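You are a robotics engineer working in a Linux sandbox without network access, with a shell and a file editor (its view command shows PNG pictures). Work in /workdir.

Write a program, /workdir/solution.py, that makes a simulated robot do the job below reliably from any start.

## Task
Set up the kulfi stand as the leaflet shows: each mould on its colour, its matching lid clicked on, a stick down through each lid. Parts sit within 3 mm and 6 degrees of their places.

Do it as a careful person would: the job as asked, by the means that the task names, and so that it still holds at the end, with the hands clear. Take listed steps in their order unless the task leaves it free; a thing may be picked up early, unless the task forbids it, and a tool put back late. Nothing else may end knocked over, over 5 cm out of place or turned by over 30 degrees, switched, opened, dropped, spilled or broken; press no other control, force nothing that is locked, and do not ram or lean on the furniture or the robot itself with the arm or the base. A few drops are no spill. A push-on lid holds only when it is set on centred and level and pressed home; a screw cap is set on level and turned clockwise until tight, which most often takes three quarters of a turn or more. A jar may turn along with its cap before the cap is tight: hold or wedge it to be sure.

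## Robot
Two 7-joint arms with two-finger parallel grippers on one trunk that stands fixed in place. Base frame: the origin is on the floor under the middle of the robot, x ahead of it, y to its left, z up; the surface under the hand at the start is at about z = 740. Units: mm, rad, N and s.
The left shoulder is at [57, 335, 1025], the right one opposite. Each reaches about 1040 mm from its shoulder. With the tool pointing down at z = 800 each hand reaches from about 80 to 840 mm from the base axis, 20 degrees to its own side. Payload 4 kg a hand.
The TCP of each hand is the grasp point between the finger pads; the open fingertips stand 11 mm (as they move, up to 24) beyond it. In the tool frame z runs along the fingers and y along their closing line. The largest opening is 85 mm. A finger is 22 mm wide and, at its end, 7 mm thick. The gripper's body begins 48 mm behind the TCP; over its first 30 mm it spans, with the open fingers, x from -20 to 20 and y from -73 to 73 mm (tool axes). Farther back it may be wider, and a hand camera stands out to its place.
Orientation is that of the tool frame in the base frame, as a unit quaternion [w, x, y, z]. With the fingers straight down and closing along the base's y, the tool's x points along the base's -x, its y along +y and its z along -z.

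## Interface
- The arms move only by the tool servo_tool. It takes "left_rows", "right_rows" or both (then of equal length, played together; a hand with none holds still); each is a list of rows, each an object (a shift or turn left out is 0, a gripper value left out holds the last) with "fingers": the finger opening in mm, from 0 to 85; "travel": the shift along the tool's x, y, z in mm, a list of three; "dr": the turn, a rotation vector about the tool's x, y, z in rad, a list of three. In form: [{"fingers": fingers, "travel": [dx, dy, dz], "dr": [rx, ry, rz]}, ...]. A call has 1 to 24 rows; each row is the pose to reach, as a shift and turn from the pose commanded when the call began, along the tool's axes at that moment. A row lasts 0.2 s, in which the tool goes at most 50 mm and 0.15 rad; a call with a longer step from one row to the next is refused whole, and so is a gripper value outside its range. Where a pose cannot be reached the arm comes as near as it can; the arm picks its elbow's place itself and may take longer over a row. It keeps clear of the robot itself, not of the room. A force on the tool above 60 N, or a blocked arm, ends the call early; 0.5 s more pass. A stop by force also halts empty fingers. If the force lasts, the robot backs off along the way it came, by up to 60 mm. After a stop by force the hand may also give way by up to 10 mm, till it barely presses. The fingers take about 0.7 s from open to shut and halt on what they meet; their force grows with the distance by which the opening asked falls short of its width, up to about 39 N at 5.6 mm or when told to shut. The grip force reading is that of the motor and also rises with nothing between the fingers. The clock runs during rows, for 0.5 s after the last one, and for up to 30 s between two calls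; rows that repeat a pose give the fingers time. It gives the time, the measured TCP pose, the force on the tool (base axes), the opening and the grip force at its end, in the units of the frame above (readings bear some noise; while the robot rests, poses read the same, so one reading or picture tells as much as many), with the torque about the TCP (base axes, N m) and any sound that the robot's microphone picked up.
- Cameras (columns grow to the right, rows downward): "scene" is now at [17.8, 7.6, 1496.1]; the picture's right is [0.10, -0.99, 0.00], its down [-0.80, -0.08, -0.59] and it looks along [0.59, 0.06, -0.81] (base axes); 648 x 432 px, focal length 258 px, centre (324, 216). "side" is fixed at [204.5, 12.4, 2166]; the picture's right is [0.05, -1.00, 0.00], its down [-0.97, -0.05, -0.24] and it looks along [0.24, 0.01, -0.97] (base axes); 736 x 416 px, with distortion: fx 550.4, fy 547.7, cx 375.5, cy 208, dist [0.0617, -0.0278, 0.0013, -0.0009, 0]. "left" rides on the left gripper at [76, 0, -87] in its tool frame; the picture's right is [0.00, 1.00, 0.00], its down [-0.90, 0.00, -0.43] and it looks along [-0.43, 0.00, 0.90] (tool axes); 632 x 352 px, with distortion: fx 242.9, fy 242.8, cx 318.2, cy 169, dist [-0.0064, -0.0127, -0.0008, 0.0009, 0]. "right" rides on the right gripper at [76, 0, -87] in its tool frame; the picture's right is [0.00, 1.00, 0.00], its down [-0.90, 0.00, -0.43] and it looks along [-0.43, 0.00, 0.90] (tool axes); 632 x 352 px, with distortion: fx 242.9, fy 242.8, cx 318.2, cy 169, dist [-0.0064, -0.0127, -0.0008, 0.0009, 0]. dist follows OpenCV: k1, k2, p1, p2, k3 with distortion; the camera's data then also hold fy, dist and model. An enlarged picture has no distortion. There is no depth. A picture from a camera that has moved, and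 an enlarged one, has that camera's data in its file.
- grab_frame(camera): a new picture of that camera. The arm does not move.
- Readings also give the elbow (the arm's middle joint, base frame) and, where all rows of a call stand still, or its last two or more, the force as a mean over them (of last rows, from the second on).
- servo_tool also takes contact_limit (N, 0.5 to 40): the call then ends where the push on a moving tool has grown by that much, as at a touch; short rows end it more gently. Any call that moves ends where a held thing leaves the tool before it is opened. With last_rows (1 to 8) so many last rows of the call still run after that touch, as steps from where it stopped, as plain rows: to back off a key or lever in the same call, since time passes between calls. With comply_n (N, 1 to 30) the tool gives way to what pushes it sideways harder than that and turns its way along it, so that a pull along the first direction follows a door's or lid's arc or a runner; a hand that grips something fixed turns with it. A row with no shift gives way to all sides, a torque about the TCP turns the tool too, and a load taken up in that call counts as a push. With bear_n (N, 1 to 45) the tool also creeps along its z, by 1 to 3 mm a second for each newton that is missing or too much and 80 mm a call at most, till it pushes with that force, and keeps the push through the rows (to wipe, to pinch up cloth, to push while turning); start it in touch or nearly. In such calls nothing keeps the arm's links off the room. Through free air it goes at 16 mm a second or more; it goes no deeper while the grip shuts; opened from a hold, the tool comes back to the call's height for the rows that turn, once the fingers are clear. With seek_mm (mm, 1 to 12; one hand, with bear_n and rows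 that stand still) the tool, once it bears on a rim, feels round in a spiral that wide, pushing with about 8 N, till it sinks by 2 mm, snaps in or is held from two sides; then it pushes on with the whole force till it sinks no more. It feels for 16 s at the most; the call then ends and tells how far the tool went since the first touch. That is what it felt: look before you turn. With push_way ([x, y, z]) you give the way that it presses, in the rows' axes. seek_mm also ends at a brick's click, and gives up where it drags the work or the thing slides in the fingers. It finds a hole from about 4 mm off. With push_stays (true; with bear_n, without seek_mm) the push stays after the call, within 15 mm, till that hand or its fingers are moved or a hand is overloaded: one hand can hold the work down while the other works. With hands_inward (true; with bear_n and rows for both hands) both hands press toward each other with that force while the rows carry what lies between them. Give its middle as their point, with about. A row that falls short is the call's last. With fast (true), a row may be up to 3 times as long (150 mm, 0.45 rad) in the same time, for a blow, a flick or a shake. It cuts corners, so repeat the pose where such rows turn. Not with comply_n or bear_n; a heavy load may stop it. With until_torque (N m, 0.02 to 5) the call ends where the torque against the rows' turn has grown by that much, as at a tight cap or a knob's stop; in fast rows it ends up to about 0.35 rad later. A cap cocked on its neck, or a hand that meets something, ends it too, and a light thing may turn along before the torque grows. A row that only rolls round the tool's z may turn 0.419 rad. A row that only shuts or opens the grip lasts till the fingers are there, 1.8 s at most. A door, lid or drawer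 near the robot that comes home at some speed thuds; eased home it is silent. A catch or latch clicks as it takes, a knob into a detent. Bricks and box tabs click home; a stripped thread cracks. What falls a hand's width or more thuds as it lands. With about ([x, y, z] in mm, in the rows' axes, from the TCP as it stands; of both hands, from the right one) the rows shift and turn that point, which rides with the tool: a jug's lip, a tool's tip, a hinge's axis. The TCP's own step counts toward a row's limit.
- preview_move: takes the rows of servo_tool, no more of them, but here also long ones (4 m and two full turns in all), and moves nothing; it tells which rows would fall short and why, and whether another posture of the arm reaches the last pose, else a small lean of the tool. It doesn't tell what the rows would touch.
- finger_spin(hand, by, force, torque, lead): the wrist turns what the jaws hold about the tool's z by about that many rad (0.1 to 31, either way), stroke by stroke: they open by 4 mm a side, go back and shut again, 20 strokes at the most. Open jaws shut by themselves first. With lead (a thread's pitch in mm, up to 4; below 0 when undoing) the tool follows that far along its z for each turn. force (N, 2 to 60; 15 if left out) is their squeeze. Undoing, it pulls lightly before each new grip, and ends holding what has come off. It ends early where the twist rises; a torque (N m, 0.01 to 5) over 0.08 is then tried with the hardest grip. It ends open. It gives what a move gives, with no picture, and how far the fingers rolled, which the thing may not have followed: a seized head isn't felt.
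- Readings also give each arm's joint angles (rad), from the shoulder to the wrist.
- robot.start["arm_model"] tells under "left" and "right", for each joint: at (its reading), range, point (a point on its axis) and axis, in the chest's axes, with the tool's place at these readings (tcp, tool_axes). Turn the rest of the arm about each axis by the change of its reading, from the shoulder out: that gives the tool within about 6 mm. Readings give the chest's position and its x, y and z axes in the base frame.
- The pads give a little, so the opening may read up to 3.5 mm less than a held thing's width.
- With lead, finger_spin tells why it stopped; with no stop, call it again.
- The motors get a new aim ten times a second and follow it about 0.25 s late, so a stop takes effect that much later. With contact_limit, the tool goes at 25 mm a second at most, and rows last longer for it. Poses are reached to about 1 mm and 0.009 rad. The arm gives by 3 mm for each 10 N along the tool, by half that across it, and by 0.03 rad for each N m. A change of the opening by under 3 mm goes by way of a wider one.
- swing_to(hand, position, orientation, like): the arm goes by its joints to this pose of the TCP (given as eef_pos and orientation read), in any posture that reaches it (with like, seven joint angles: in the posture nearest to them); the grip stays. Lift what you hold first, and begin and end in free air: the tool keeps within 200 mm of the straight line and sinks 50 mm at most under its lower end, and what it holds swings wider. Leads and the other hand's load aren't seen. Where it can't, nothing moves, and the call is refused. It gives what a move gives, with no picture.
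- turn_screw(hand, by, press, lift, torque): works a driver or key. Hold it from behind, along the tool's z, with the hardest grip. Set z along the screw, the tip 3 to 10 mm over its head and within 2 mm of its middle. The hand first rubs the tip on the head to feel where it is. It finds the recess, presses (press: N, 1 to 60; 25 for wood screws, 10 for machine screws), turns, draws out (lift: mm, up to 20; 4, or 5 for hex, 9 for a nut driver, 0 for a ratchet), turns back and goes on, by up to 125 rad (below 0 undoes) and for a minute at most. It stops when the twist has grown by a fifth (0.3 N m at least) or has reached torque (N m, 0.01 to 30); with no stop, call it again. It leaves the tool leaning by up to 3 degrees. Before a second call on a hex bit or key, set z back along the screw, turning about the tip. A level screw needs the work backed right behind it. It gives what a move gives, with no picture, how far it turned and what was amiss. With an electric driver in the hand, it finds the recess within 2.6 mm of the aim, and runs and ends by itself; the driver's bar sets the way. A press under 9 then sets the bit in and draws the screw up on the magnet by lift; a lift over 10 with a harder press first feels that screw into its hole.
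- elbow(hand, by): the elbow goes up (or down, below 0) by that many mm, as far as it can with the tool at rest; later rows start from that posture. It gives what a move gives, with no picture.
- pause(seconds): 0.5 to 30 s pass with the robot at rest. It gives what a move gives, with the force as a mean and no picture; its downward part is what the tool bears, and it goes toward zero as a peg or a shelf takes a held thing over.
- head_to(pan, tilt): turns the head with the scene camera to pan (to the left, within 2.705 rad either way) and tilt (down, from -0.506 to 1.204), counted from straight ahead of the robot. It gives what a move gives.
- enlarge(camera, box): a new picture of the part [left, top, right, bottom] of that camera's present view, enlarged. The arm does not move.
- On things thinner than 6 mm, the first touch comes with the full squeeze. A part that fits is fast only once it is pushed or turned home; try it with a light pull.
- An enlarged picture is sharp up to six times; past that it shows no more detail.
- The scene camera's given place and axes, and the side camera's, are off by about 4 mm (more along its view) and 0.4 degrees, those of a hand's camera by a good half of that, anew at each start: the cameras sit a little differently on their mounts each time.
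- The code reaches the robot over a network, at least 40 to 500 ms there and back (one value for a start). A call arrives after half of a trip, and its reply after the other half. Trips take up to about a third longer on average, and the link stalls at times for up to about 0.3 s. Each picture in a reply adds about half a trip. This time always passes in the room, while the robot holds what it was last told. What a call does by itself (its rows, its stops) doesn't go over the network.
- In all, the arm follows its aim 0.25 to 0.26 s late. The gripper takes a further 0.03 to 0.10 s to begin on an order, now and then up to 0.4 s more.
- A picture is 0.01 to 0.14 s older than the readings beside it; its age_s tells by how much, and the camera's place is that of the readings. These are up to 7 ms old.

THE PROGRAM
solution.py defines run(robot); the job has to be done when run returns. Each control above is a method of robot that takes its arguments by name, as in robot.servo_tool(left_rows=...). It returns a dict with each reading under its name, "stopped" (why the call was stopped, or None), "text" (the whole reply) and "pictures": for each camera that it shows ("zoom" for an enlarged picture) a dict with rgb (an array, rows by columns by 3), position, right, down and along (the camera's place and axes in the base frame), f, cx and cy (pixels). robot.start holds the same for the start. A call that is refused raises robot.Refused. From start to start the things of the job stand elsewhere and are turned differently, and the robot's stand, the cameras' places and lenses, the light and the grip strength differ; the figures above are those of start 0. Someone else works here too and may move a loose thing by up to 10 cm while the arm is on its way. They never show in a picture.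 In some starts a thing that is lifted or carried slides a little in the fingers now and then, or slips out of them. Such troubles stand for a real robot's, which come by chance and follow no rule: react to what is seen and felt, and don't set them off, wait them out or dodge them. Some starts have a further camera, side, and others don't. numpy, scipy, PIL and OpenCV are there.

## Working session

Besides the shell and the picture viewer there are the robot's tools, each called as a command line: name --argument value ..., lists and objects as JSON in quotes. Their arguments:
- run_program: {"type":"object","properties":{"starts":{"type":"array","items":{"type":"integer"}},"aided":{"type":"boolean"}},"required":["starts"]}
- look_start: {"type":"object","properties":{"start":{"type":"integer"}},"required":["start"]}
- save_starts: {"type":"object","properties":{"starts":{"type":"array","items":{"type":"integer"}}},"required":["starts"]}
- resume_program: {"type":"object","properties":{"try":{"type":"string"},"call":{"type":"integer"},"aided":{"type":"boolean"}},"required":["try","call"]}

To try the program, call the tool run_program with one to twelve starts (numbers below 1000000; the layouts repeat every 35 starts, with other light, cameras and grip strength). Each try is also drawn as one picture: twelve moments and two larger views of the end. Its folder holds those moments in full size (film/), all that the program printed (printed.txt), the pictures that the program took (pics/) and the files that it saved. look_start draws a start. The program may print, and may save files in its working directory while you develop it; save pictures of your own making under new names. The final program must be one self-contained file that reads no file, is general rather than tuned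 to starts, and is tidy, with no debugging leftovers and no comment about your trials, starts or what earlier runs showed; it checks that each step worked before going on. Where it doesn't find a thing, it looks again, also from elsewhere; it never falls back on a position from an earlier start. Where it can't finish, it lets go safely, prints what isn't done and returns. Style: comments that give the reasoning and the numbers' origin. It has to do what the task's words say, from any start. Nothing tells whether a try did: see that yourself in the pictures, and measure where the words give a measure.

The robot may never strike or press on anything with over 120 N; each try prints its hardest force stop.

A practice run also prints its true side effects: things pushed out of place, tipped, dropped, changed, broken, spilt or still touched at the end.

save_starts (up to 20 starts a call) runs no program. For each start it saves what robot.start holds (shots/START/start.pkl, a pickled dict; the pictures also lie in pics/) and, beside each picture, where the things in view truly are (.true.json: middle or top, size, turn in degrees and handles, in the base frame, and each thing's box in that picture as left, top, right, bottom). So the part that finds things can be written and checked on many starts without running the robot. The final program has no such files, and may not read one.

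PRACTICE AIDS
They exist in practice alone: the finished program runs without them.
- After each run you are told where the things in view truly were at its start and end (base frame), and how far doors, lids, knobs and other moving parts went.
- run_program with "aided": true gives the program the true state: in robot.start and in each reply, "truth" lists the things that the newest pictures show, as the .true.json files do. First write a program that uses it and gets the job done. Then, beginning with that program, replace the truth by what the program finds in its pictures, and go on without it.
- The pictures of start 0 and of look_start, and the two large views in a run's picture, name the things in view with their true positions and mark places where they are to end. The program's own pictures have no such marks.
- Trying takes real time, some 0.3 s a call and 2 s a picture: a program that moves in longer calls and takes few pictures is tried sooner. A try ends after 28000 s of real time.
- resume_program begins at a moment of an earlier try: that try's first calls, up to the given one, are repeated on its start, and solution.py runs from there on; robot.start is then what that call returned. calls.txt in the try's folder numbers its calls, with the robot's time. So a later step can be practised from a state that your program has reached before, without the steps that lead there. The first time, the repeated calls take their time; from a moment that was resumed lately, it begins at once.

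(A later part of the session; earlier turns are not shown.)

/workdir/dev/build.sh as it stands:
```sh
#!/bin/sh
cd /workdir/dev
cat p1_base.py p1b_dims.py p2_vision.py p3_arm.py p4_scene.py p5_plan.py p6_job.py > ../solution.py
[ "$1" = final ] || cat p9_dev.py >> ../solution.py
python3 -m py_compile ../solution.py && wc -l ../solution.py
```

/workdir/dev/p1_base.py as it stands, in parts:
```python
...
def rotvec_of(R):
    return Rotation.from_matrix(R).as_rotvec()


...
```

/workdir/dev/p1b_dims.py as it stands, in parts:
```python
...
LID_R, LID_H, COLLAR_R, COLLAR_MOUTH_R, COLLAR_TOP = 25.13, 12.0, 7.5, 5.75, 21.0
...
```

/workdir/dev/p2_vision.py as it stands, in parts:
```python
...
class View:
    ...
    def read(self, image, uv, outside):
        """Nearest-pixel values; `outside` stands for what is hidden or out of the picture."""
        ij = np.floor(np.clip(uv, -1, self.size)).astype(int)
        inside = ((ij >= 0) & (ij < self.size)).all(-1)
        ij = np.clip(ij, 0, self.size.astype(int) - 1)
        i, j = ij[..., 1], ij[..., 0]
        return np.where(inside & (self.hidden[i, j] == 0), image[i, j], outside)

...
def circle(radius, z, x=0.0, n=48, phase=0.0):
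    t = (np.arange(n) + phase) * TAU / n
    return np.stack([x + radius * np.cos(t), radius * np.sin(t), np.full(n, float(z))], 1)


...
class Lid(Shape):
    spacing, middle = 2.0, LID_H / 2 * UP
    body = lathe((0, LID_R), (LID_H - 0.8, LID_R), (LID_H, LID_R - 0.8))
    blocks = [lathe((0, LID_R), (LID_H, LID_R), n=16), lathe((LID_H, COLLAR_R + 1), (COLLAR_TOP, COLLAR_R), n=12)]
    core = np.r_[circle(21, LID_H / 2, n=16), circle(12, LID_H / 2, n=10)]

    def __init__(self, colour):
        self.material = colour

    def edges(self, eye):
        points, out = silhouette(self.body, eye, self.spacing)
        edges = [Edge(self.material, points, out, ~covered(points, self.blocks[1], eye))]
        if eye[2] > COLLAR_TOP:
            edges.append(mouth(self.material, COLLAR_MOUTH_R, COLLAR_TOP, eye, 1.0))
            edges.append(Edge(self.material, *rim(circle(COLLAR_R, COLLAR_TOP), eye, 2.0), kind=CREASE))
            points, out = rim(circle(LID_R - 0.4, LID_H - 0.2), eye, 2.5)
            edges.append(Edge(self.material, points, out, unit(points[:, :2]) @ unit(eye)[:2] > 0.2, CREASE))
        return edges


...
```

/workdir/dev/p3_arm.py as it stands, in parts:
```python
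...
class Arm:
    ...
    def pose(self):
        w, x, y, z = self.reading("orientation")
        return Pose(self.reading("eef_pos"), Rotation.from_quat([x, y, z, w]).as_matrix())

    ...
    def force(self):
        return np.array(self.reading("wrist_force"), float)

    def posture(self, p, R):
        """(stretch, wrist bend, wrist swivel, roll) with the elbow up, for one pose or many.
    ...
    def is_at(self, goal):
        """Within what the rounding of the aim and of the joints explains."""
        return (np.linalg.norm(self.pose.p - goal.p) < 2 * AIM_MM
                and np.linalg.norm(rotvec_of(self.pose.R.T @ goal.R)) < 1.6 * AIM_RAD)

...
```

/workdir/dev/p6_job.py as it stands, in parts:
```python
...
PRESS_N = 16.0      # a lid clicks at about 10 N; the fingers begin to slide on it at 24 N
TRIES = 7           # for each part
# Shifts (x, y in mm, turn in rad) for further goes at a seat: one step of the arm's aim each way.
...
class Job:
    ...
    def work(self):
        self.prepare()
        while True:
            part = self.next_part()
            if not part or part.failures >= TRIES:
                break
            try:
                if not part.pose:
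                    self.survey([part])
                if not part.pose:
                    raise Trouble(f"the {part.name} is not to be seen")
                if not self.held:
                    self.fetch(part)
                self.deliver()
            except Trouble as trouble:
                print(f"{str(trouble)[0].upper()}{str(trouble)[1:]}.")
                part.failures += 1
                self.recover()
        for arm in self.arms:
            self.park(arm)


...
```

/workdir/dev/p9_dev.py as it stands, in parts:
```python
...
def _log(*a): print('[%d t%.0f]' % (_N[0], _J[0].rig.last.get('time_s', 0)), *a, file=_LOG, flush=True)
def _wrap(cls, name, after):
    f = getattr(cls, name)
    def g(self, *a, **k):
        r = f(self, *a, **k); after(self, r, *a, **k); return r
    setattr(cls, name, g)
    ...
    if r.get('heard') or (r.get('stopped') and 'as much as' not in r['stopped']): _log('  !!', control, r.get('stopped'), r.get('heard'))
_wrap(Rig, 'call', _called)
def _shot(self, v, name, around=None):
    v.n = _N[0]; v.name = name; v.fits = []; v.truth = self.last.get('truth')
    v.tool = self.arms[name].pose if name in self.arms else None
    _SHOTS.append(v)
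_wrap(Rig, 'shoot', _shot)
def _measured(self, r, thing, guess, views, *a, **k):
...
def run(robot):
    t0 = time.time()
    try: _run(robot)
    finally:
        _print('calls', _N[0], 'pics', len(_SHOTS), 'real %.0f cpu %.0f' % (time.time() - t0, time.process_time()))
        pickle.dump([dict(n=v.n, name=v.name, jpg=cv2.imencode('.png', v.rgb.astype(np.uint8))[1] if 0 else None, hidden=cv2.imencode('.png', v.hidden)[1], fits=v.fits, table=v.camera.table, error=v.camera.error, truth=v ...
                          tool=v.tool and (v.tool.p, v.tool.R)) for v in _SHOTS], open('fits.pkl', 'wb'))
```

run_program --starts '[0,1]'

```text
start 0: the program ran to its end; ended at 692 s after 401 calls; force stops 0; side effects: none; picture: runs/012_start0/film.png
truly, at the start (base frame, mm): kulfi stand middle [451.0, 3.0, 775.0], turned 174.0 degrees; white mould holder middle [624.0, 367.0, 754.0], turned 12.0 degrees; orange kulfi mould middle [713.0, 51.0, 782.0], turned 173.0 degrees; bamboo stick middle [532.0, 249.0, 817.0], turned -78.0 degrees; green kulfi mould middle [645.0, -367.0, 782.0], turned 161.0 degrees; bamboo stick middle [606.0, 265.0, 817.0], turned -78.0 degrees; pink kulfi mould middle [490.0, -129.0, 782.0], turned -41.0 degrees; bamboo stick middle [681.0, 280.0, 817.0], turned -78.0 degrees; blue kulfi mould middle [580.0, -166.0, 792.0], turned 9.0 degrees; bamboo stick middle [755.0, 296.0, 817.0], turned -78.0 degrees; orange mould lid middle [823.0, -264.0, 750.0], turned -80.0 degrees; green mould lid middle [441.0, -207.0, 759.0], turned -118.0 degrees; pink mould lid middle [708.0, -262.0, 760.0], turned 71.0 degrees; blue mould lid middle [420.0, -294.0, 750.0], turned 46.0 degrees; kulfi parts board middle [633.0, 323.0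, 759.0], turned -78.0 degrees; kulfi parts board middle [607.0, -250.0, 749.0], turned -83.0 degrees
truly, at the end (base frame, mm): kulfi stand middle [451.0, 3.0, 775.0], turned 174.0 degrees; white mould holder middle [452.0, 3.0, 801.0], turned -6.0 degrees; orange kulfi mould middle [544.0, -6.0, 794.0], turned 171.0 degrees; bamboo stick middle [532.0, 249.0, 817.0], turned -78.0 degrees; green kulfi mould middle [483.0, -2.0, 793.0], turned 158.0 degrees; bamboo stick middle [606.0, 265.0, 817.0], turned -78.0 degrees; pink kulfi mould middle [421.0, 8.0, 793.0], turned -44.0 degrees; bamboo stick middle [681.0, 280.0, 817.0], turned -78.0 degrees; blue kulfi mould middle [360.0, 14.0, 793.0], turned 11.0 degrees; bamboo stick middle [755.0, 296.0, 817.0], turned -78.0 degrees; orange mould lid middle [544.0, -6.0, 838.0], turned -78.0 degrees; green mould lid middle [483.0, -2.0, 838.0], turned -126.0 degrees; pink mould lid middle [421.0, 8.0, 838.0], turned 69.0 degrees; blue mould lid middle [360.0, 14.0, 838.0], turned 50.0 degrees
The orange lid does not sit right.
The orange lid is not to be seen.
The orange lid is not to be seen.
The orange lid is not to be seen.
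The orange lid is not to be seen.
The orange lid is not to be seen.
The orange lid is not to be seen.
Not done: ['orange lid', 'stick for the orange mould', 'stick for the green mould', 'stick for the pink mould', 'stick for the blue mould']
calls 401 pics 134 real 494 cpu 63

start 1: the simulator could not run this start; take another
```

```bash
cd /workdir && ls runs | tail -3 && cut -c1-190 runs/012_start0/log.txt | head -175
```

```text
011_start0
012_start0
012_start1
[7 t9] SURVEY 4 missing [] [('stand', 460, 8, 751, 0), ('leaflet', 799, 58, 740, 0), ('board wit', 640, 332, 750, 0), ('board wit', 618, -245, 750, 0), ('holder', 631, 375, 754, 1), ('orange
[13 t36]     fit 9 stand [451.1   3.4 750.7] d [-8.4 -4.3 -0. ] tilt 0.0 sup 0.97 fill 1.00 n 849
[20 t56]     fit 16 stand [450.9   3.  750.7] d [-0.1 -0.4  0. ] tilt 0.0 sup 0.94 fill 1.00 n 860
[20 t56] SURVEY 4 missing [] [('stand', 451, 3, 751, 0), ('leaflet', 787, 50, 740, 0), ('board wit', 635, 322, 750, 0), ('board wit', 604, -250, 750, 0), ('holder', 626, 364, 754, 1), ('oran
[23 t62]     fit 23 holder [623.3 366.9 754.3] d [-2.3  2.6  0.4] tilt 0.2 sup 1.00 fill 1.00 n 402
[26 t69]   sink to 772.2 at 771.4 touched False F [-0.8  0.8 -0.4]
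[27 t71]   grip 0 -> 56.0 F [-0.3 -0.2  2.7]
[28 t72] FETCHED holder left lean -0 cost 0.0
[32 t80]     fit 32 holder [440.9 -80.9 836.7] d [-0.4  0.  -0.7] tilt 0.2 sup 0.72 fill 0.79 n 316
[32 t80]     fit 32 holder [441.5 -81.3 835.8] d [-0.6 -0.3 -1.7] tilt 3.2 sup 0.45 fill 0.91 n 315
[32 t80]     fit 32 holder [440.9 -80.9 836.7] d [ 0.5 -0.1 -0.7] tilt 0.2 sup 0.71 fill 0.79 n 315
[32 t80]     fit 32 holder [447.1 -81.1 832.7] d [ 3.8  0.  -5. ] tilt 18.5 sup 0.23 fill 0.77 n 308
[32 t80]     fit 32 holder [440.9 -80.9 836.7] d [ 1.6 -0.2 -1. ] tilt 0.2 sup 0.72 fill 0.79 n 314
[32 t80]   in hand [-0.4  0.  18.6] lean -0.2 0.2
[32 t80]     fit 32 stand [451.5   2.7 750.7] d [ 0.6 -0.3  0. ] tilt 0.0 sup 0.99 fill 1.00 n 155
[34 t84]   settle err [ 0.3 -0.1  0.4] [-0.2  0.2 -0.3]
[35 t86]   sink to 816.6 at 819.2 touched True F [0.2 0.6 1.3]
[36 t88]   grip 66.0 -> 66.4 F [-0.5 -0.3  0.4]
[39 t92]     fit 39 stand [450.5   3.  750.7] d [-1.   0.2  0. ] tilt 0.0 sup 0.89 fill 0.97 n 149
[39 t92]     fit 39 holder [450.5   2.3 801.1] d [-0.3 -0.5  0.6] tilt 0.1 sup 0.99 fill 1.00 n 390
[39 t92] JUDGED holder True [-0.1 -0.6  0.1] tilt 0.1
[43 t101]     fit 43 green mould [ 645.1 -367.2  782.1] d [ 3.9 -0.2 -0.4] tilt 0.5 sup 0.99 fill 0.92 n 163
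[43 t101]     fit 42 pink lid [ 708.8 -262.7  755.2] d [ 3.1  0.8 -0.8] tilt 0.3 sup 0.93 fill 1.00 n 90
[43 t101]     fit 42 pink lid [ 709.  -263.2  755.9] d [ 0.1 -0.5 -0.1] tilt 1.1 sup 0.96 fill 1.00 n 90
[46 t107]   sink to 827.8 at 827.7 touched False F [ 0.2 -1.  -0.5]
[47 t110]   grip 0 -> 43.4 F [ 0.7 -0.8 -0.1]
[48 t111] FETCHED green mould right lean -0 cost 0.0
[52 t118]     fit 52 green mould [481.7  -0.8 862.5] d [ 0.9 -0.4 -0.9] tilt 0.6 sup 0.83 fill 0.85 n 127
[52 t118]   in hand [0.8 0.3 9.5] lean 0.2 -0.6
[52 t118]     fit 52 stand [451.2   3.  750.7] d [0.6 0.1 0. ] tilt 0.0 sup 0.94 fill 1.00 n 64
[54 t121]   settle err [0.1 0.4 0.2] [-0.   0.1  0.2]
[55 t125]   sink to 836.8 at 839.1 touched True F [ 0.  -0.3 -0.7]
[56 t127]   grip 52.8 -> 52.7 F [-0.5  1.2  0.7]
[59 t130]     fit 59 stand [450.8   3.  750.7] d [-0.4  0.   0. ] tilt 0.0 sup 0.85 fill 1.00 n 53
[59 t130]     fit 59 green mould [482.   -0.5 793.5] d [0.1 0.  1. ] tilt 0.3 sup 0.95 fill 1.00 n 109
[59 t130] JUDGED green mould True [ 0.4 -0.1  0.3] tilt 0.3
[62 t134]     fit 62 blue mould [ 579.9 -165.9  792. ] d [ 2.8  0.1 -0.4] tilt 0.3 sup 0.98 fill 1.00 n 163
[62 t134]     fit 61 pink mould [ 490.2 -128.9  781.2] d [ 2.4 -0.9 -1.3] tilt 0.5 sup 0.96 fill 1.00 n 105
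[62 t134]     fit 61 pink mould [ 491.4 -129.   782.4] d [ 1.2 -0.1 -0.1] tilt 0.8 sup 0.92 fill 1.00 n 106
[65 t140]   sink to 837.7 at 838.5 touched False F [-0.3  0.2 -0.4]
[66 t142]   grip 0 -> 42.6 F [ 0.6 -0.1 -0.2]
[67 t144] FETCHED blue mould right lean -0 cost 0.0
[71 t150]     fit 71 blue mould [358.8  13.  862. ] d [ 0.3 -0.1 -0.8] tilt 0.4 sup 0.94 fill 0.98 n 121
[71 t150]   in hand [0.3 0.2 9.4] lean -0.0 -0.3
[71 t150]     fit 71 stand [451.4   2.8 750.7] d [ 0.7 -0.2 -0. ] tilt 0.0 sup 0.96 fill 1.00 n 82
[73 t153]   settle err [-0.2 -0.3 -0.7] [-0.1  0.2  0.1]
[74 t157]   sink to 836.7 at 839.4 touched True F [-0.9  0.4  1.2]
[75 t159]   grip 52.8 -> 52.5 F [ 0.6  0.4 -0.6]
[78 t162]     fit 78 stand [451.2   2.8 750.7] d [-0.2 -0.   0. ] tilt 0.0 sup 0.95 fill 1.00 n 56
[78 t162]     fit 78 blue mould [359.5  13.4 793.2] d [ 0.6 -0.1  0.3] tilt 0.1 sup 0.95 fill 1.00 n 109
[78 t162] JUDGED blue mould True [ 0.7  0.4 -0. ] tilt 0.1
[81 t166]     fit 81 pink mould [ 490.5 -129.1  782.2] d [-0.9 -0.1 -0.2] tilt 0.2 sup 0.98 fill 1.00 n 162
[81 t166]     fit 80 green lid [ 441.8 -207.4  752.3] d [-1.3 -1.   1.1] tilt 18.7 sup 0.91 fill 1.00 n 67
[81 t166]     fit 80 green lid [ 441.  -207.8  751.2] d [-0.8 -0.3  0.2] tilt 21.1 sup 0.97 fill 1.00 n 68
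[84 t172]   sink to 827.9 at 828.5 touched False F [ 0.7 -0.1  0.3]
[85 t174]   grip 0 -> 42.9 F [ 0.  -1.1  0. ]
[86 t176] FETCHED pink mould right lean -0 cost 0.0
[90 t181]     fit 90 pink mould [420.2   6.7 861.8] d [-0.5 -0.2 -2.1] tilt 0.2 sup 0.81 fill 1.00 n 123
[90 t181]   in hand [-0.6  0.3 10.6] lean 0.2 -0.1
[90 t181]     fit 90 stand [451.2   2.9 750.7] d [ 0.   0.1 -0. ] tilt 0.0 sup 0.95 fill 0.98 n 105
[93 t186]   settle err [-0.2 -0.3 -0.1] [-0.1 -0.2  0.1]
[94 t190]   sink to 837.9 at 839.8 touched True F [0.3 0.2 1.6]
[95 t192]   grip 52.8 -> 52.8 F [1.  0.7 0.4]
[98 t195]     fit 98 stand [451.    2.9 750.7] d [-0.2 -0.1 -0. ] tilt 0.0 sup 0.88 fill 1.00 n 91
[98 t195]     fit 98 pink mould [420.6   6.3 793.5] d [ 0.8 -0.1  1.5] tilt 0.1 sup 0.98 fill 1.00 n 107
[98 t195] JUDGED pink mould True [ 0.4 -0.   0.3] tilt 0.1
[103 t206]     fit 103 orange mould [712.6  50.8 782.5] d [0.3 2.2 0.1] tilt 0.2 sup 0.97 fill 1.00 n 163
[106 t212]   sink to 828.2 at 827.8 touched False F [ 0.3  0.2 -0.2]
[107 t214]   grip 0 -> 43.8 F [ 0.3 -0.5 -0.6]
[108 t216] FETCHED orange mould left lean -5 cost 0.7
[112 t221]     fit 112 orange mould [544.4  -7.1 863.5] d [ 0.  -0.4 -0.4] tilt 0.7 sup 0.98 fill 1.00 n 128
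[112 t221]   in hand [ 0.1 -0.1  9. ] lean -5.1 0.8
[112 t221]     fit 112 stand [450.9   3.5 750.7] d [-0.1  0.7  0. ] tilt 0.0 sup 0.88 fill 0.98 n 66
[116 t228]   settle err [-0.1  0.4 -0.4] [ 0.  -0.  -0.1]
[117 t232]   sink to 836.2 at 839.6 touched True F [-1.2 -0.4  0.2]
[118 t234]   grip 52.8 -> 53.0 F [0.3 0.8 0.6]
[122 t238]     fit 122 stand [450.8   3.5 750.7] d [-0.1 -0.1 -0. ] tilt 0.0 sup 0.75 fill 0.98 n 61
[122 t238]     fit 122 orange mould [542.9  -6.8 793.5] d [-0.1 -0.1 -0.1] tilt 0.4 sup 0.90 fill 1.00 n 109
[122 t238] JUDGED orange mould True [-0.4  0.4  0.3] tilt 0.4
[127 t251]     fit 127 blue lid [ 420.3 -294.1  745.5] d [ 3.1 -1.9 -0.4] tilt 0.1 sup 0.85 fill 1.00 n 170
[127 t251]     fit 126 green lid [ 443.  -206.4  752.9] d [2.  1.4 1.7] tilt 21.4 sup 1.00 fill 1.00 n 79
[127 t251]     fit 126 green lid [ 442.5 -205.5  751.4] d [-0.5  0.8  0.4] tilt 20.9 sup 0.95 fill 1.00 n 78
[130 t257]   sink to 762.6 at 762.5 touched False F [ 0.3  0.6 -0.2]
[131 t259]   grip 0 -> 50.7 F [-0.9  0.1 -0.1]
[132 t261] FETCHED blue lid right lean -0 cost 0.0
[136 t267]     fit 136 blue lid [323.4  12.4 855.4] d [-0.5 -0.1  0.1] tilt 0.4 sup 0.84 fill 1.00 n 144
[136 t267]   in hand [-0.5  0.1 17. ] lean -0.3 0.0
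[136 t267]     fit 136 blue mould [359.8  13.4 793.1] d [ 0.6 -1.1 -0.1] tilt 0.3 sup 0.94 fill 1.00 n 103
[139 t271]   settle err [0.2 0.2 0.3] [-0.1  0.1 -0.3]
[140 t273]   sink to 847.2 at 850.9 touched True F [ 0.4 -0.7  1.3]
[145 t280]   !! servo_tool None snap
[148 t284]   pressed True 849.6 [-0.1  1.   8.1]
[149 t286]   grip 60.26 -> 60.8 F [-0.1  0.  -0.8]
[153 t290]     fit 153 stand [451.1   2.8 750.7] d [ 0.2 -0.7  0. ] tilt 0.0 sup 0.93 fill 1.00 n 56
[153 t290]     fit 153 blue lid [360.   14.  832.5] d [-1.3 -0.7 -0.1] tilt 0.1 sup 0.84 fill 1.00 n 170
[153 t290] JUDGED blue lid True [ 1.3  1.  -0.7] tilt 0.1
[157 t299]     fit 157 pink lid [ 708.6 -262.8  755.6] d [-0.3  0.4 -0.3] tilt 0.3 sup 0.89 fill 1.00 n 170
[157 t299]     fit 156 orange lid [ 822.9 -265.1  745.6] d [ 2.6  1.5 -0.3] tilt 0.1 sup 0.91 fill 1.00 n 58
[157 t299]     fit 156 orange lid [ 822.8 -265.1  746. ] d [-0.1 -0.  -0. ] tilt 1.5 sup 0.91 fill 1.00 n 58
[160 t305]   sink to 772.7 at 773.3 touched False F [ 0.3 -0.2  0.8]
[161 t307]   grip 0 -> 50.3 F [0.2 0.2 0. ]
[162 t309] FETCHED pink lid right lean -0 cost 0.1
[166 t316]     fit 166 pink lid [392.   27.1 860.5] d [ 0.4 -0.7 -1.1] tilt 0.4 sup 0.91 fill 1.00 n 146
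[166 t316]   in hand [ 0.8  0.4 18.2] lean 0.6 0.1
[166 t316]     fit 166 pink mould [420.5   5.7 793.4] d [-0.2 -0.4 -0.1] tilt 0.3 sup 0.94 fill 1.00 n 108
[169 t320]   settle err [ 0.5 -0.1  0.3] [-0.   0.2  0.2]
[170 t322]   sink to 848.4 at 851.8 touched True F [-0.2 -0.4  0.9]
[175 t329]   !! servo_tool None snap
[178 t333]   pressed True 850.5 [ 0.2 -0.5  6.8]
[179 t335]   grip 60.26 -> 60.4 F [-0.6 -0.2  0.9]
[182 t338]     fit 182 stand [450.6   2.9 750.7] d [-0.5  0.1  0. ] tilt 0.0 sup 0.98 fill 1.00 n 56
[182 t338]     fit 182 pink lid [421.2   7.  832.8] d [-0.5 -0.   0.5] tilt 0.2 sup 0.86 fill 1.00 n 170
[182 t338] JUDGED pink lid True [ 1.5  0.7 -0.4] tilt 0.2
[186 t348]     fit 186 orange lid [ 823.4 -264.3  745.6] d [ 0.6  0.8 -0.3] tilt 0.4 sup 0.97 fill 1.00 n 157
[190 t356]   sink to 764.6 at 764.1 touched False F [-0.5  0.  -0.6]
[191 t358]   grip 0 -> 50.4 F [-0.2 -0.1  0.2]
[192 t359] FETCHED orange lid right lean -12 cost 1.9
[197 t366]     fit 197 orange lid [506.6 -10.8 855.1] d [-0.2  0.2  0.4] tilt 0.4 sup 0.92 fill 1.00 n 149
[197 t366]   in hand [-5.1 -0.2 17.9] lean -11.6 -0.2
[197 t366]     fit 197 orange mould [543.4  -6.8 793.4] d [ 0.7  0.2 -0.1] tilt 0.3 sup 0.96 fill 1.00 n 90
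[200 t371]   settle err [ 0.4  0.5 -0.5] [ 0.1 -0.  -0.2]
[201 t373]   sink to 848.8 at 852.8 touched True F [ 0.5 -0.2  0. ]
[207 t381]   !! servo_tool None snap
[210 t385]   pressed True 851.4 [1.  1.  9.1]
[211 t387]   grip 60.26 -> 60.5 F [ 0.4 -0.1 -0.4]
[215 t391]     fit 215 stand [451.7   2.8 750.7] d [ 1.2 -0.1 -0. ] tilt 0.0 sup 0.65 fill 0.99 n 55
[215 t391]     fit 215 orange lid [544.   -6.2 832.6] d [-0.9 -0.6 -0.2] tilt 0.2 sup 0.87 fill 0.00 n 157
[215 t391] JUDGED orange lid False [-0.2  1.3 -0.6] tilt 0.2
[215 t391] PRINT The orange lid does not sit right.
[221 t398] SURVEY 218 missing ['orange lid'] [('stand', 452, 3, 751, 0), ('leaflet', 787, 50, 740, 0), ('board wit', 634, 322, 750, 0), ('board wit', 604, -250, 750, 0), ('green lid', 443, -
[225 t414]     fit 225 green lid [ 443.2 -207.1  755.4] d [-0.1 -0.6  4.3] tilt 22.1 sup 0.88 fill 1.00 n 169
[225 t414]     fit 225 green lid [ 443.2 -207.1  755.4] d [ 0.  0. -0.] tilt 22.1 sup 0.85 fill 1.00 n 169
[225 t414]     fit 225 green lid [ 443.3 -207.1  755.8] d [ 0.1 -0.1  0.4] tilt 17.1 sup 0.53 fill 1.00 n 149
[225 t414]     fit 225 green lid [ 444.3 -207.1  753.8] d [ 1.2 -0.1 -1.6] tilt 7.4 sup 0.52 fill 1.00 n 147
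[225 t414]     fit 225 green lid [ 443.1 -207.1  756.8] d [-0.  -0.   1.4] tilt 9.4 sup 0.50 fill 0.98 n 152
[225 t414]     fit 225 green lid [ 443.4 -207.1  755.9] d [ 0.2 -0.   0.5] tilt 14.0 sup 0.50 fill 1.00 n 160
[225 t414]     fit 225 green lid [ 443.2 -207.1  755.4] d [ 0. -0.  0.] tilt 22.1 sup 0.88 fill 1.00 n 169
[225 t414]     fit 225 green lid [ 443.2 -207.1  755.4] d [ 0. -0.  0.] tilt 22.1 sup 0.86 fill 1.00 n 169
[230 t427]   sink to 773.5 at 773.5 touched False F [0.8 0.3 0.3]
[231 t429]   grip 0 -> 50.6 F [-0.3  0.2  0.2]
[232 t431] FETCHED green lid left lean 20 cost 1.8
[236 t436]     fit 236 green lid [446.2  -1.9 860.7] d [ 0.2 -0.1 -1. ] tilt 0.6 sup 0.90 fill 0.98 n 145
[236 t436]   in hand [ 5.5  0.1 19.2] lean 19.6 -0.1
[236 t436]     fit 236 green mould [482.2  -0.6 793.4] d [-0.8  0.2 -0.1] tilt 0.7 sup 0.77 fill 1.00 n 108
[239 t441]   settle err [ 0.3 -0.3 -0.4] [0.3 0.1 0. ]
[240 t443]   sink to 850.1 at 853.9 touched True F [ 0.3 -0.1  1.5]
[245 t449]   !! servo_tool None snap
[249 t455]   pressed True 852.4 [ 0.7  0.1 10. ]
[250 t457]   grip 60.26 -> 60.4 F [ 0.  -0.8 -0.5]
[254 t462]     fit 254 stand [450.9   2.3 750.7] d [-0.8 -0.5 -0. ] tilt 0.0 sup 0.97 fill 1.00 n 73
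[254 t462]     fit 254 green lid [482.4  -1.7 832.1] d [-1.2  0.  -0.3] tilt 0.7 sup 0.90 fill 1.00 n 174
[254 t462] JUDGED green lid True [ 0.7 -0.5 -1.1] tilt 0.7
[259 t466] SURVEY 256 missing ['orange lid'] [('stand', 451, 2, 751, 0), ('leaflet', 787, 50, 740, 0), ('board wit', 634, 322, 750, 0), ('board wit', 604, -250, 750, 0)]
[261 t473] SURVEY 261 missing ['orange lid'] []
[264 t477] SURVEY 264 missing ['orange lid'] []
[268 t487] SURVEY 268 missing ['orange lid'] []
[270 t490] SURVEY 270 missing ['orange lid'] []
[272 t493] SURVEY 272 missing ['orange lid'] []
[274 t496] SURVEY 274 missing ['orange lid'] []
[274 t496] PRINT The orange lid is not to be seen.
[280 t502] SURVEY 277 missing ['orange lid'] [('stand', 451, 2, 751, 0), ('leaflet', 787, 50, 740, 0), ('board wit', 634, 322, 750, 0), ('board wit', 604, -250, 750, 0)]
[284 t502] SURVEY 281 missing ['orange lid'] [('stand', 451, 2, 751, 0), ('leaflet', 787, 50, 740, 0), ('board wit', 634, 322, 750, 0), ('board wit', 604, -250, 750, 0)]
[287 t513] SURVEY 287 missing ['orange lid'] []
[289 t516] SURVEY 289 missing ['orange lid'] []
[293 t526] SURVEY 293 missing ['orange lid'] []
[295 t528] SURVEY 295 missing ['orange lid'] []
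[297 t532] SURVEY 297 missing ['orange lid'] []
[299 t535] SURVEY 299 missing ['orange lid'] []
[299 t535] PRINT The orange lid is not to be seen.
[305 t540] SURVEY 302 missing ['orange lid'] [('stand', 451, 2, 751, 0), ('leaflet', 787, 50, 740, 0), ('board wit', 634, 322, 750, 0), ('board wit', 604, -250, 750, 0)]
[309 t540] SURVEY 306 missing ['orange lid'] [('stand', 451, 2, 751, 0), ('leaflet', 787, 50, 740, 0), ('board wit', 634, 322, 750, 0), ('board wit', 604, -250, 750, 0)]
[311 t550] SURVEY 311 missing ['orange lid'] []
[313 t553] SURVEY 313 missing ['orange lid'] []
[317 t563] SURVEY 317 missing ['orange lid'] []
[319 t565] SURVEY 319 missing ['orange lid'] []
```

View /workdir/runs/012_start0/film.png

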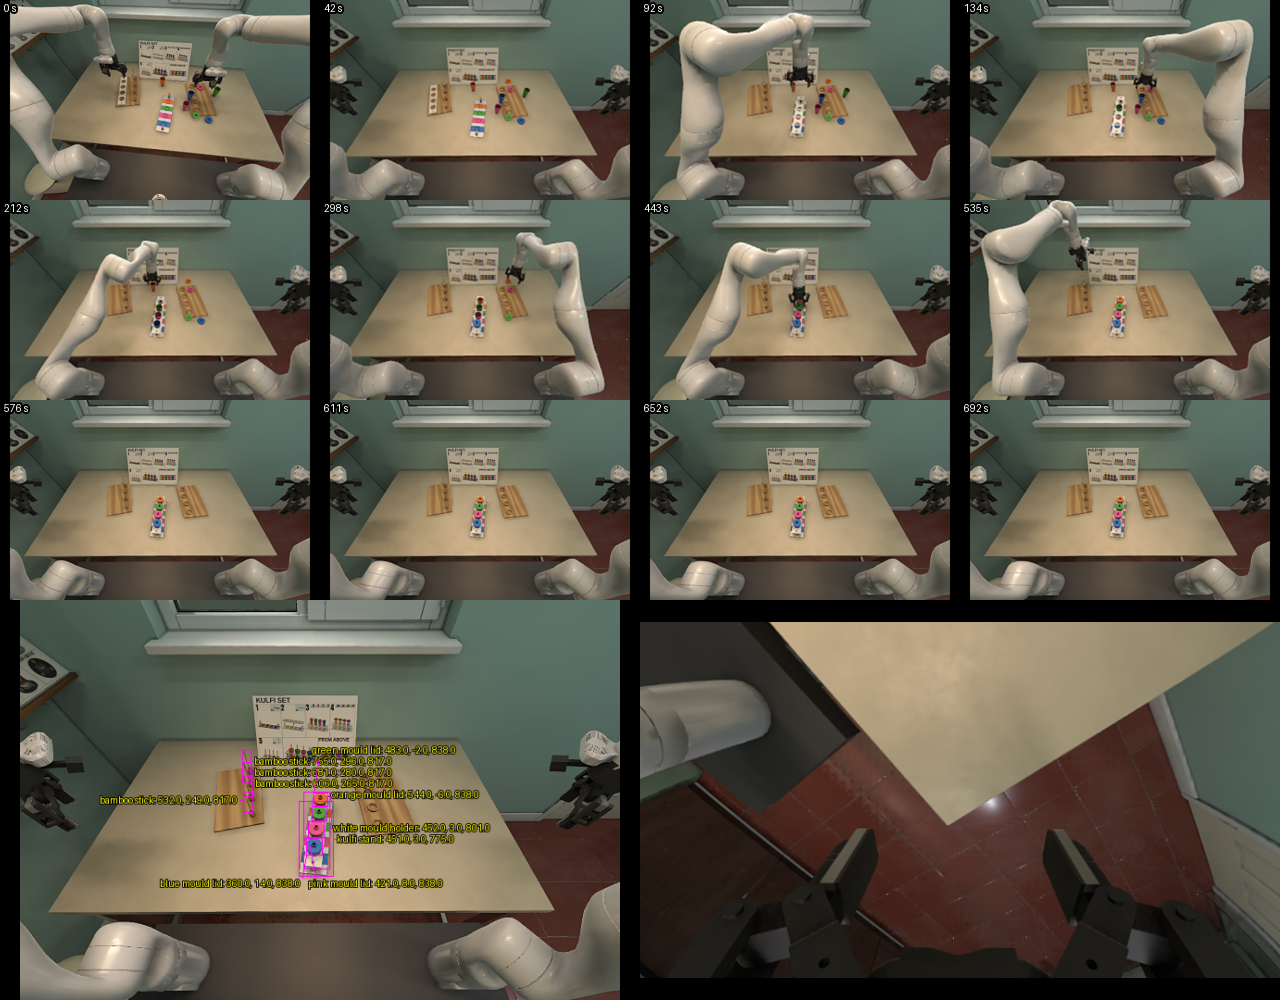

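```bash
cd /workdir && ls -la runs/012_start1 | head; tail -5 runs/012_start1/log.txt | cut -c1-200; tail -3 runs/012_start1/calls.txt | cut -c1-200; sed -n 139,149p runs/012_start0/calls.txt | cut -c1-330
```

```text
total 232
drwxr-xr-x  4 agent agent  4096 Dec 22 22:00 .
drwxr-xr-x 19 agent agent  4096 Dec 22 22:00 ..
drwxr-xr-x  2 agent agent 61440 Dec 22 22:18 .link
-rw-r--r--  1 agent agent 33826 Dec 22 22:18 log.txt
drwxr-xr-x  2 agent agent 28672 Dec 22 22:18 pics
-rw-r--r--  1 agent agent   824 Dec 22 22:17 printed.txt
-rw-r--r--  1 agent agent 82075 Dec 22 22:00 solution.py
[963 t1595] SURVEY 963 missing ['orange lid', 'green lid', 'pink lid', 'blue lid'] []
[966 t1600] SURVEY 966 missing ['orange lid', 'green lid', 'pink lid', 'blue lid'] []
[969 t1604] SURVEY 969 missing ['orange lid', 'green lid', 'pink lid', 'blue lid'] []
[969 t1604] PRINT The orange lid is not to be seen.
[975 t1610] SURVEY 972 missing ['orange lid', 'green lid', 'pink lid', 'blue lid'] [('stand', 574, 1, 751, 0), ('leaflet', 780, 17, 740, 0), ('board wit', 614, 280, 750, 0), ('board wit', 612, -269, 7
139 271.1 s servo_tool
140 273.1 s servo_tool
141 274.5 s servo_tool
142 275.8 s servo_tool
143 277.0 s servo_tool
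144 278.4 s servo_tool
145 279.7 s servo_tool
146 281.0 s servo_tool
147 282.3 s servo_tool
148 283.5 s servo_tool
149 285.9 s servo_tooltail: cannot open 'runs/012_start1/calls.txt' for reading: No such file or directory
```

```bash
cd /workdir && grep -E "JUDGED|PRINT|FETCHED|pressed|!!" runs/012_start1/log.txt | cut -c1-150 | head -48; grep -B1 "JUDGED.*False" runs/012_start1/log.txt | cut -c1-150
```

```text
[34 t88] FETCHED holder left lean -0 cost 0.4
[54 t120] JUDGED holder True [-0.6  0.6 -0.9] tilt 0.1
[64 t139] FETCHED orange mould left lean -0 cost 0.0
[79 t164] JUDGED orange mould True [0.6 0.1 0. ] tilt 0.2
[93 t190] FETCHED green mould right lean -0 cost 0.1
[110 t219] JUDGED green mould True [ 1.  -0.4  0.5] tilt 0.3
[122 t244] FETCHED pink mould left lean -5 cost 0.2
[137 t269] JUDGED pink mould True [1.1 0.2 0.6] tilt 0.4
[149 t293] FETCHED blue mould right lean -5 cost 0.6
[164 t318] JUDGED blue mould True [-0.7  1.2  0.3] tilt 0.5
[176 t339] FETCHED blue lid right lean -0 cost 0.1
[191 t362]   !! servo_tool None snap
[194 t366]   pressed True 849.6 [ 1.1 -0.9  9.3]
[200 t374] JUDGED blue lid False [-0.3  1.1 -0.6] tilt 0.2
[200 t374] PRINT The blue lid does not sit right.
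[218 t405] FETCHED green lid right lean -0 cost 0.3
[237 t433]   !! servo_tool None snap
[240 t437]   pressed True 849.2 [-0.7  0.   8.2]
[247 t446] JUDGED green lid False [ 1.4  1.1 -0.2] tilt 0.3
[247 t446] PRINT The green lid does not sit right.
[265 t478] FETCHED orange lid right lean -0 cost 0.4
[283 t505]   !! servo_tool None snap
[286 t510]   pressed True 849.3 [-0.6 -1.   8.2]
[291 t516] JUDGED orange lid False [ 1.1  1.1 -0.4] tilt 0.3
[291 t516] PRINT The orange lid does not sit right.
[310 t549] FETCHED pink lid right lean -8 cost 1.4
[329 t578]   !! servo_tool None snap
[332 t582]   pressed True 852.2 [-2.9 -2.6  8.5]
[337 t589] JUDGED pink lid False [ 0.6  1.6 -0.2] tilt 0.4
[337 t589] PRINT The pink lid does not sit right.
[369 t640] PRINT The orange lid is not to be seen.
[400 t690] PRINT The green lid is not to be seen.
[430 t738] PRINT The pink lid is not to be seen.
[461 t788] PRINT The blue lid is not to be seen.
[493 t838] PRINT The orange lid is not to be seen.
[522 t886] PRINT The green lid is not to be seen.
[553 t935] PRINT The pink lid is not to be seen.
[585 t986] PRINT The blue lid is not to be seen.
[615 t1034] PRINT The orange lid is not to be seen.
[644 t1081] PRINT The green lid is not to be seen.
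[671 t1124] PRINT The pink lid is not to be seen.
[698 t1168] PRINT The blue lid is not to be seen.
[728 t1216] PRINT The orange lid is not to be seen.
[758 t1265] PRINT The green lid is not to be seen.
[788 t1314] PRINT The pink lid is not to be seen.
[818 t1362] PRINT The blue lid is not to be seen.
[849 t1412] PRINT The orange lid is not to be seen.
[878 t1458] PRINT The green lid is not to be seen.
[200 t374]     fit 200 blue lid [574.6 -91.7 832.6] d [-0.4  0.1  0.2] tilt 0.2 sup 0.88 fill 0.00 n 170
[200 t374] JUDGED blue lid False [-0.3  1.1 -0.6] tilt 0.2
--
[247 t446]     fit 247 green lid [576.4  32.6 833. ] d [-0.3 -0.3  0.5] tilt 0.3 sup 0.85 fill 0.00 n 170
[247 t446] JUDGED green lid False [ 1.4  1.1 -0.2] tilt 0.3
--
[291 t516]     fit 291 orange lid [576.   94.5 832.8] d [ 0.1 -0.4  0.9] tilt 0.3 sup 0.86 fill 0.00 n 171
[291 t516] JUDGED orange lid False [ 1.1  1.1 -0.4] tilt 0.3
--
[337 t589]     fit 337 pink lid [574.9 -28.9 833. ] d [-1.4 -1.   0.4] tilt 0.4 sup 0.89 fill 0.00 n 165
[337 t589] JUDGED pink lid False [ 0.6  1.6 -0.2] tilt 0.4
```

```bash
cd /workdir/dev && python3 - <<'E'
s=open('p2_vision.py').read()
s=s.replace("core = np.r_[circle(21, LID_H / 2, n=16), circle(12, LID_H / 2, n=10)]","core = np.r_[circle(21, LID_H, n=16), circle(13, LID_H, n=10)]")
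open('p2_vision.py','w').write(s)
s=open('p6_job.py').read()
s=s.replace("TRIES = 7 ","TRIES = 3 ")
s=s.replace('''            if not part or part.failures >= TRIES:''','''            if not part or any(other.failures >= TRIES for other in self.scene.parts):''')
open('p6_job.py','w').write(s)
s=open('p9_dev.py').read()
s=s.replace('''    _SHOTS.append(v)
''','''    _SHOTS.append(dict(n=v.n, name=name, hidden=cv2.imencode('.png', v.hidden)[1], fits=v.fits, table=v.camera.table, error=v.camera.error, truth=v.truth, tool=v.tool and (v.tool.p, v.tool.R), width=v.tool and self.arms[name].width))
''')
i=s.index("        pickle.dump([dict(")
s=s[:i]+"        pickle.dump(_SHOTS, open('fits.pkl', 'wb'))\n"
s=s.replace("_wrap(Rig, 'call', _called)","""_wrap(Rig, 'call', _called)
def _played(self, r, poses, *a, **k):
    if len(poses) == 2 and not k and abs(poses[0].p - poses[1].p).max() == 0 and self.force[2] > 2.5: _log('   press', self.pose.p, 'aim', self.aim.p, 'F', self.force)
    elif not r and not k and not self.is_at(poses[-1]): _log('   short', self.pose.p - poses[-1].p, np.degrees(rotvec_of(self.pose.R @ poses[-1].R.T)), 'rows', len(poses), 'post %.0f %.2f %.2f %.2f' % self.posture(self.pose.p, self.pose.R))
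_wrap(Arm, 'play', _played)""")
open('p9_dev.py','w').write(s)
E
./build.sh
```

```text
1686 ../solution.py
```

run_program --starts '[1,2,3,4]'

```text
start 1: the program ran to its end; ended at 860 s after 485 calls; force stops 0; side effects: kf stick3 is still touched; picture: runs/013_start1/film.png
truly, at the start (base frame, mm): kulfi stand middle [575.0, 0.0, 775.0], turned -90.0 degrees; white mould holder middle [605.0, 323.0, 754.0], turned 15.0 degrees; orange kulfi mould middle [471.0, -94.0, 782.0], turned 48.0 degrees; bamboo stick middle [519.0, 201.0, 817.0], turned -75.0 degrees; green kulfi mould middle [432.0, -321.0, 782.0], turned -48.0 degrees; bamboo stick middle [592.0, 220.0, 817.0], turned -75.0 degrees; pink kulfi mould middle [669.0, 81.0, 782.0], turned 6.0 degrees; bamboo stick middle [666.0, 239.0, 817.0], turned -76.0 degrees; blue kulfi mould middle [708.0, -82.0, 783.0], turned -107.0 degrees; bamboo stick middle [739.0, 258.0, 817.0], turned -75.0 degrees; orange mould lid middle [555.0, -418.0, 750.0], turned 121.0 degrees; green mould lid middle [727.0, -272.0, 760.0], turned -19.0 degrees; pink mould lid middle [815.0, -331.0, 750.0], turned 35.0 degrees; blue mould lid middle [654.0, -348.0, 760.0], turned 16.0 degrees; kulfi parts board middle [616.0, 280.0, 759.0], turned -75.0 degrees; kulfi parts board middle [615.0, -270.0, 749.0], turned -78.0 degrees
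truly, at the end (base frame, mm): kulfi stand middle [575.0, 0.0, 775.0], turned -90.0 degrees; white mould holder middle [574.0, 0.0, 801.0], turned 90.0 degrees; orange kulfi mould middle [575.0, 94.0, 794.0], turned 46.0 degrees; bamboo stick middle [575.0, 93.0, 823.0], turned -132.0 degrees; green kulfi mould middle [574.0, 32.0, 794.0], turned -63.0 degrees; bamboo stick middle [574.0, 32.0, 823.0], turned -73.0 degrees; pink kulfi mould middle [575.0, -32.0, 794.0], turned -65.0 degrees; bamboo stick middle [333.0, 555.0, 998.0], turned -124.0 degrees; blue kulfi mould middle [574.0, -92.0, 794.0], turned -55.0 degrees; bamboo stick middle [740.0, 258.0, 817.0], turned -75.0 degrees; orange mould lid middle [575.0, 94.0, 838.0], turned 109.0 degrees; green mould lid middle [574.0, 32.0, 838.0], turned -39.0 degrees; pink mould lid middle [575.0, -32.0, 838.0], turned 100.0 degrees; blue mould lid middle [574.0, -92.0, 838.0], turned 0.0 degrees
The green mould is not where it was.
The stick for the pink mould does not sit in the fingers as it did.
The stick for the pink mould does not sit in the fingers as it did.
The stick for the pink mould cannot be set in as it is held.
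Not done: ['stick for the pink mould', 'stick for the blue mould']
calls 485 pics 82 real 663 cpu 43

start 2: the program crashed; ended at 598 s after 360 calls; force stops 0; side effects: none; picture: runs/013_start2/film.png
truly, at the start (base frame, mm): kulfi stand middle [452.0, 26.0, 775.0], turned -20.0 degrees; white mould holder middle [600.0, 315.0, 754.0], turned 14.0 degrees; orange kulfi mould middle [395.0, -368.0, 782.0], turned 63.0 degrees; bamboo stick middle [514.0, 193.0, 817.0], turned -76.0 degrees; green kulfi mould middle [396.0, -285.0, 782.0], turned -37.0 degrees; bamboo stick middle [587.0, 212.0, 817.0], turned -76.0 degrees; pink kulfi mould middle [661.0, -385.0, 782.0], turned 88.0 degrees; bamboo stick middle [661.0, 231.0, 817.0], turned -76.0 degrees; blue kulfi mould middle [673.0, -97.0, 783.0], turned 27.0 degrees; bamboo stick middle [734.0, 250.0, 817.0], turned -75.0 degrees; orange mould lid middle [402.0, -137.0, 750.0], turned -77.0 degrees; green mould lid middle [543.0, -167.0, 756.0], turned 60.0 degrees; pink mould lid middle [819.0, -300.0, 750.0], turned -99.0 degrees; blue mould lid middle [498.0, -434.0, 750.0], turned -2.0 degrees; kulfi parts board middle [593.0, -273.0, 749.0], turned -82.0 degrees; kulfi parts board middle [611.0, 272.0, 759.0], turned -75.0 degrees
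truly, at the end (base frame, mm): kulfi stand middle [452.0, 26.0, 775.0], turned -20.0 degrees; white mould holder middle [453.0, 26.0, 801.0], turned -20.0 degrees; orange kulfi mould middle [366.0, 57.0, 793.0], turned 54.0 degrees; bamboo stick middle [365.0, 57.0, 823.0], turned -81.0 degrees; green kulfi mould middle [424.0, 37.0, 793.0], turned -33.0 degrees; bamboo stick middle [586.0, 210.0, 817.0], turned -75.0 degrees; pink kulfi mould middle [482.0, 16.0, 793.0], turned 108.0 degrees; bamboo stick middle [364.0, 343.0, 743.0], turned -153.0 degrees; blue kulfi mould middle [540.0, -5.0, 793.0], turned 32.0 degrees; bamboo stick middle [734.0, 248.0, 817.0], turned -75.0 degrees; orange mould lid middle [366.0, 57.0, 838.0], turned -75.0 degrees; green mould lid middle [424.0, 37.0, 838.0], turned 100.0 degrees; pink mould lid middle [482.0, 16.0, 838.0], turned -102.0 degrees; blue mould lid middle [540.0, -5.0, 838.0], turned 32.0 degrees; kulfi parts board middle [610.0, 270.0, 759.0], turned -75.0 degrees
The right arm was stopped: stopped in row 9 (right hand): the held thing left the tool; the commanded pose is now the measured one.
The stick for the orange mould does not sit right.
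The stick for the pink mould does not sit in the fingers as it did.
calls 360 pics 63 real 468 cpu 48
Traceback (most recent call last):
  File "solution.py", line 1621, in work
    self.deliver()
    ~~~~~~~~~~~~^^
  File "solution.py", line 1559, in deliver
    goal = self.line_up()
  File "solution.py", line 1540, in line_up
    self.measure_load(view)
    ~~~~~~~~~~~~~~~~~^^^^^^
  File "solution.py", line 1644, in g
    r = f(self, *a, **k); after(self, r, *a, **k); return r
  File "solution.py", line 1451, in measure_load
    raise Trouble(f"the {part.name} does not sit in the fingers as it did")
<run_path>.Trouble: the stick for the pink mould does not sit in the fingers as it did

During handling of the above exception, another exception occurred:

Traceback (most recent call last):
  File "solution.py", line 1683, in run
    try: _run(robot)
         ~~~~^^^^^^^
  File "solution.py", line 1632, in run
    job.work()
    ~~~~~~~~^^
  File "solution.py", line 1625, in work
    self.recover()
    ~~~~~~~~~~~~^^
  File "solution.py", line 1606, in recover
    self.survey()
    ~~~~~~~~~~~^^
  File "solution.py", line 1363, in survey
    missing = scene.survey(views or self.overview(), loose)
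                                    ~~~~~~~~~~~~~^^
  File "solution.py", line 1352, in overview
    self.park(arm)
    ~~~~~~~~~^^^^^
  File "solution.py", line 1321, in park
    self.travel(arm, arm.rest)
    ~~~~~~~~~~~^^^^^^^^^^^^^^^
  File "solution.py", line 1315, in travel
    arm.go(over, fingers=opening)
    ~~~~~~^^^^^^^^^^^^^^^^^^^^^^^
  File "solution.py", line 737, in go
    raise Trouble(f"the {self.name} arm was stopped: {stop}")
<run_path>.Trouble: the left arm was stopped: stopped in row 12 (left hand): the held thing left the tool; the commanded pose is now the measured one

start 3: the program ran to its end; ended at 516 s after 341 calls; force stops 0; side effects: none; picture: runs/013_start3/film.png
truly, at the start (base frame, mm): kulfi stand middle [575.0, 50.0, 775.0], turned -90.0 degrees; white mould holder middle [603.0, 369.0, 754.0], turned 13.0 degrees; orange kulfi mould middle [523.0, -182.0, 792.0], turned 168.0 degrees; bamboo stick middle [513.0, 249.0, 817.0], turned -77.0 degrees; green kulfi mould middle [431.0, -48.0, 782.0], turned 152.0 degrees; bamboo stick middle [587.0, 266.0, 817.0], turned -77.0 degrees; pink kulfi mould middle [672.0, 64.0, 782.0], turned 77.0 degrees; bamboo stick middle [661.0, 283.0, 817.0], turned -77.0 degrees; blue kulfi mould middle [581.0, -384.0, 782.0], turned -46.0 degrees; bamboo stick middle [735.0, 299.0, 817.0], turned -77.0 degrees; orange mould lid middle [777.0, -242.0, 758.0], turned 58.0 degrees; green mould lid middle [653.0, -101.0, 755.0], turned 90.0 degrees; pink mould lid middle [487.0, -336.0, 760.0], turned 141.0 degrees; blue mould lid middle [714.0, -334.0, 750.0], turned -29.0 degrees; kulfi parts board middle [603.0, -239.0, 749.0], turned -72.0 degrees; kulfi parts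 board middle [613.0, 325.0, 759.0], turned -77.0 degrees
truly, at the end (base frame, mm): kulfi stand middle [575.0, 50.0, 775.0], turned -90.0 degrees; white mould holder middle [576.0, 51.0, 801.0], turned 90.0 degrees; orange kulfi mould middle [577.0, 143.0, 793.0], turned 152.0 degrees; bamboo stick middle [513.0, 249.0, 817.0], turned -77.0 degrees; green kulfi mould middle [577.0, 82.0, 793.0], turned 150.0 degrees; bamboo stick middle [587.0, 266.0, 817.0], turned -77.0 degrees; pink kulfi mould middle [576.0, 21.0, 793.0], turned 17.0 degrees; bamboo stick middle [661.0, 283.0, 817.0], turned -77.0 degrees; blue kulfi mould middle [577.0, -42.0, 793.0], turned -44.0 degrees; bamboo stick middle [735.0, 299.0, 817.0], turned -77.0 degrees; orange mould lid middle [577.0, 143.0, 838.0], turned 87.0 degrees; green mould lid middle [577.0, 82.0, 838.0], turned 25.0 degrees; pink mould lid middle [576.0, 21.0, 838.0], turned 177.0 degrees; blue mould lid middle [577.0, -42.0, 838.0], turned -30.0 degrees
The green lid does not sit right.
The orange lid does not sit right.
The orange lid is not to be seen.
The green lid is not to be seen.
The orange lid is not to be seen.
Not done: ['orange lid', 'green lid', 'stick for the orange mould', 'stick for the green mould', 'stick for the pink mould', 'stick for the blue mould']
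calls 341 pics 96 real 440 cpu 62

start 4: the program ran to its end; ended at 543 s after 399 calls; force stops 0; side effects: kf stick1 is still touched; picture: runs/013_start4/film.png
truly, at the start (base frame, mm): kulfi stand middle [575.0, 50.0, 775.0], turned -90.0 degrees; white mould holder middle [605.0, 376.0, 754.0], turned 14.0 degrees; orange kulfi mould middle [669.0, 58.0, 782.0], turned -142.0 degrees; bamboo stick middle [518.0, 254.0, 817.0], turned -76.0 degrees; green kulfi mould middle [405.0, -40.0, 782.0], turned -107.0 degrees; bamboo stick middle [591.0, 273.0, 817.0], turned -76.0 degrees; pink kulfi mould middle [535.0, -190.0, 792.0], turned 125.0 degrees; bamboo stick middle [665.0, 291.0, 817.0], turned -76.0 degrees; blue kulfi mould middle [411.0, -202.0, 757.0], turned 105.0 degrees; bamboo stick middle [739.0, 309.0, 817.0], turned -76.0 degrees; orange mould lid middle [568.0, -294.0, 760.0], turned -159.0 degrees; green mould lid middle [726.0, -386.0, 750.0], turned -138.0 degrees; pink mould lid middle [478.0, -338.0, 760.0], turned 29.0 degrees; blue mould lid middle [683.0, -50.0, 750.0], turned 3.0 degrees; kulfi parts board middle [616.0, 332.0, 759.0], turned -76.0 degrees; kulfi parts board middle [618.0, -255.0, 749.0], turned -82.0 degrees
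truly, at the end (base frame, mm): kulfi stand middle [575.0, 50.0, 775.0], turned -90.0 degrees; white mould holder middle [576.0, 51.0, 801.0], turned 90.0 degrees; orange kulfi mould middle [575.0, 143.0, 793.0], turned 170.0 degrees; bamboo stick middle [332.0, 556.0, 997.0], turned -126.0 degrees; green kulfi mould middle [576.0, 82.0, 793.0], turned -163.0 degrees; bamboo stick middle [591.0, 273.0, 817.0], turned -76.0 degrees; pink kulfi mould middle [576.0, 19.0, 793.0], turned 171.0 degrees; bamboo stick middle [665.0, 291.0, 817.0], turned -76.0 degrees; blue kulfi mould middle [576.0, -42.0, 793.0], turned -164.0 degrees; bamboo stick middle [739.0, 309.0, 817.0], turned -76.0 degrees; orange mould lid middle [575.0, 143.0, 838.0], turned -136.0 degrees; green mould lid middle [576.0, 82.0, 838.0], turned -162.0 degrees; pink mould lid middle [576.0, 19.0, 838.0], turned 90.0 degrees; blue mould lid middle [576.0, -42.0, 838.0], turned 64.0 degrees
The orange mould does not sit right.
The stick for the orange mould cannot be set in as it is held.
The stick for the orange mould cannot be set in as it is held.
The stick for the orange mould cannot be set in as it is held.
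Not done: ['stick for the orange mould', 'stick for the green mould', 'stick for the pink mould', 'stick for the blue mould']
calls 399 pics 75 real 477 cpu 42
```

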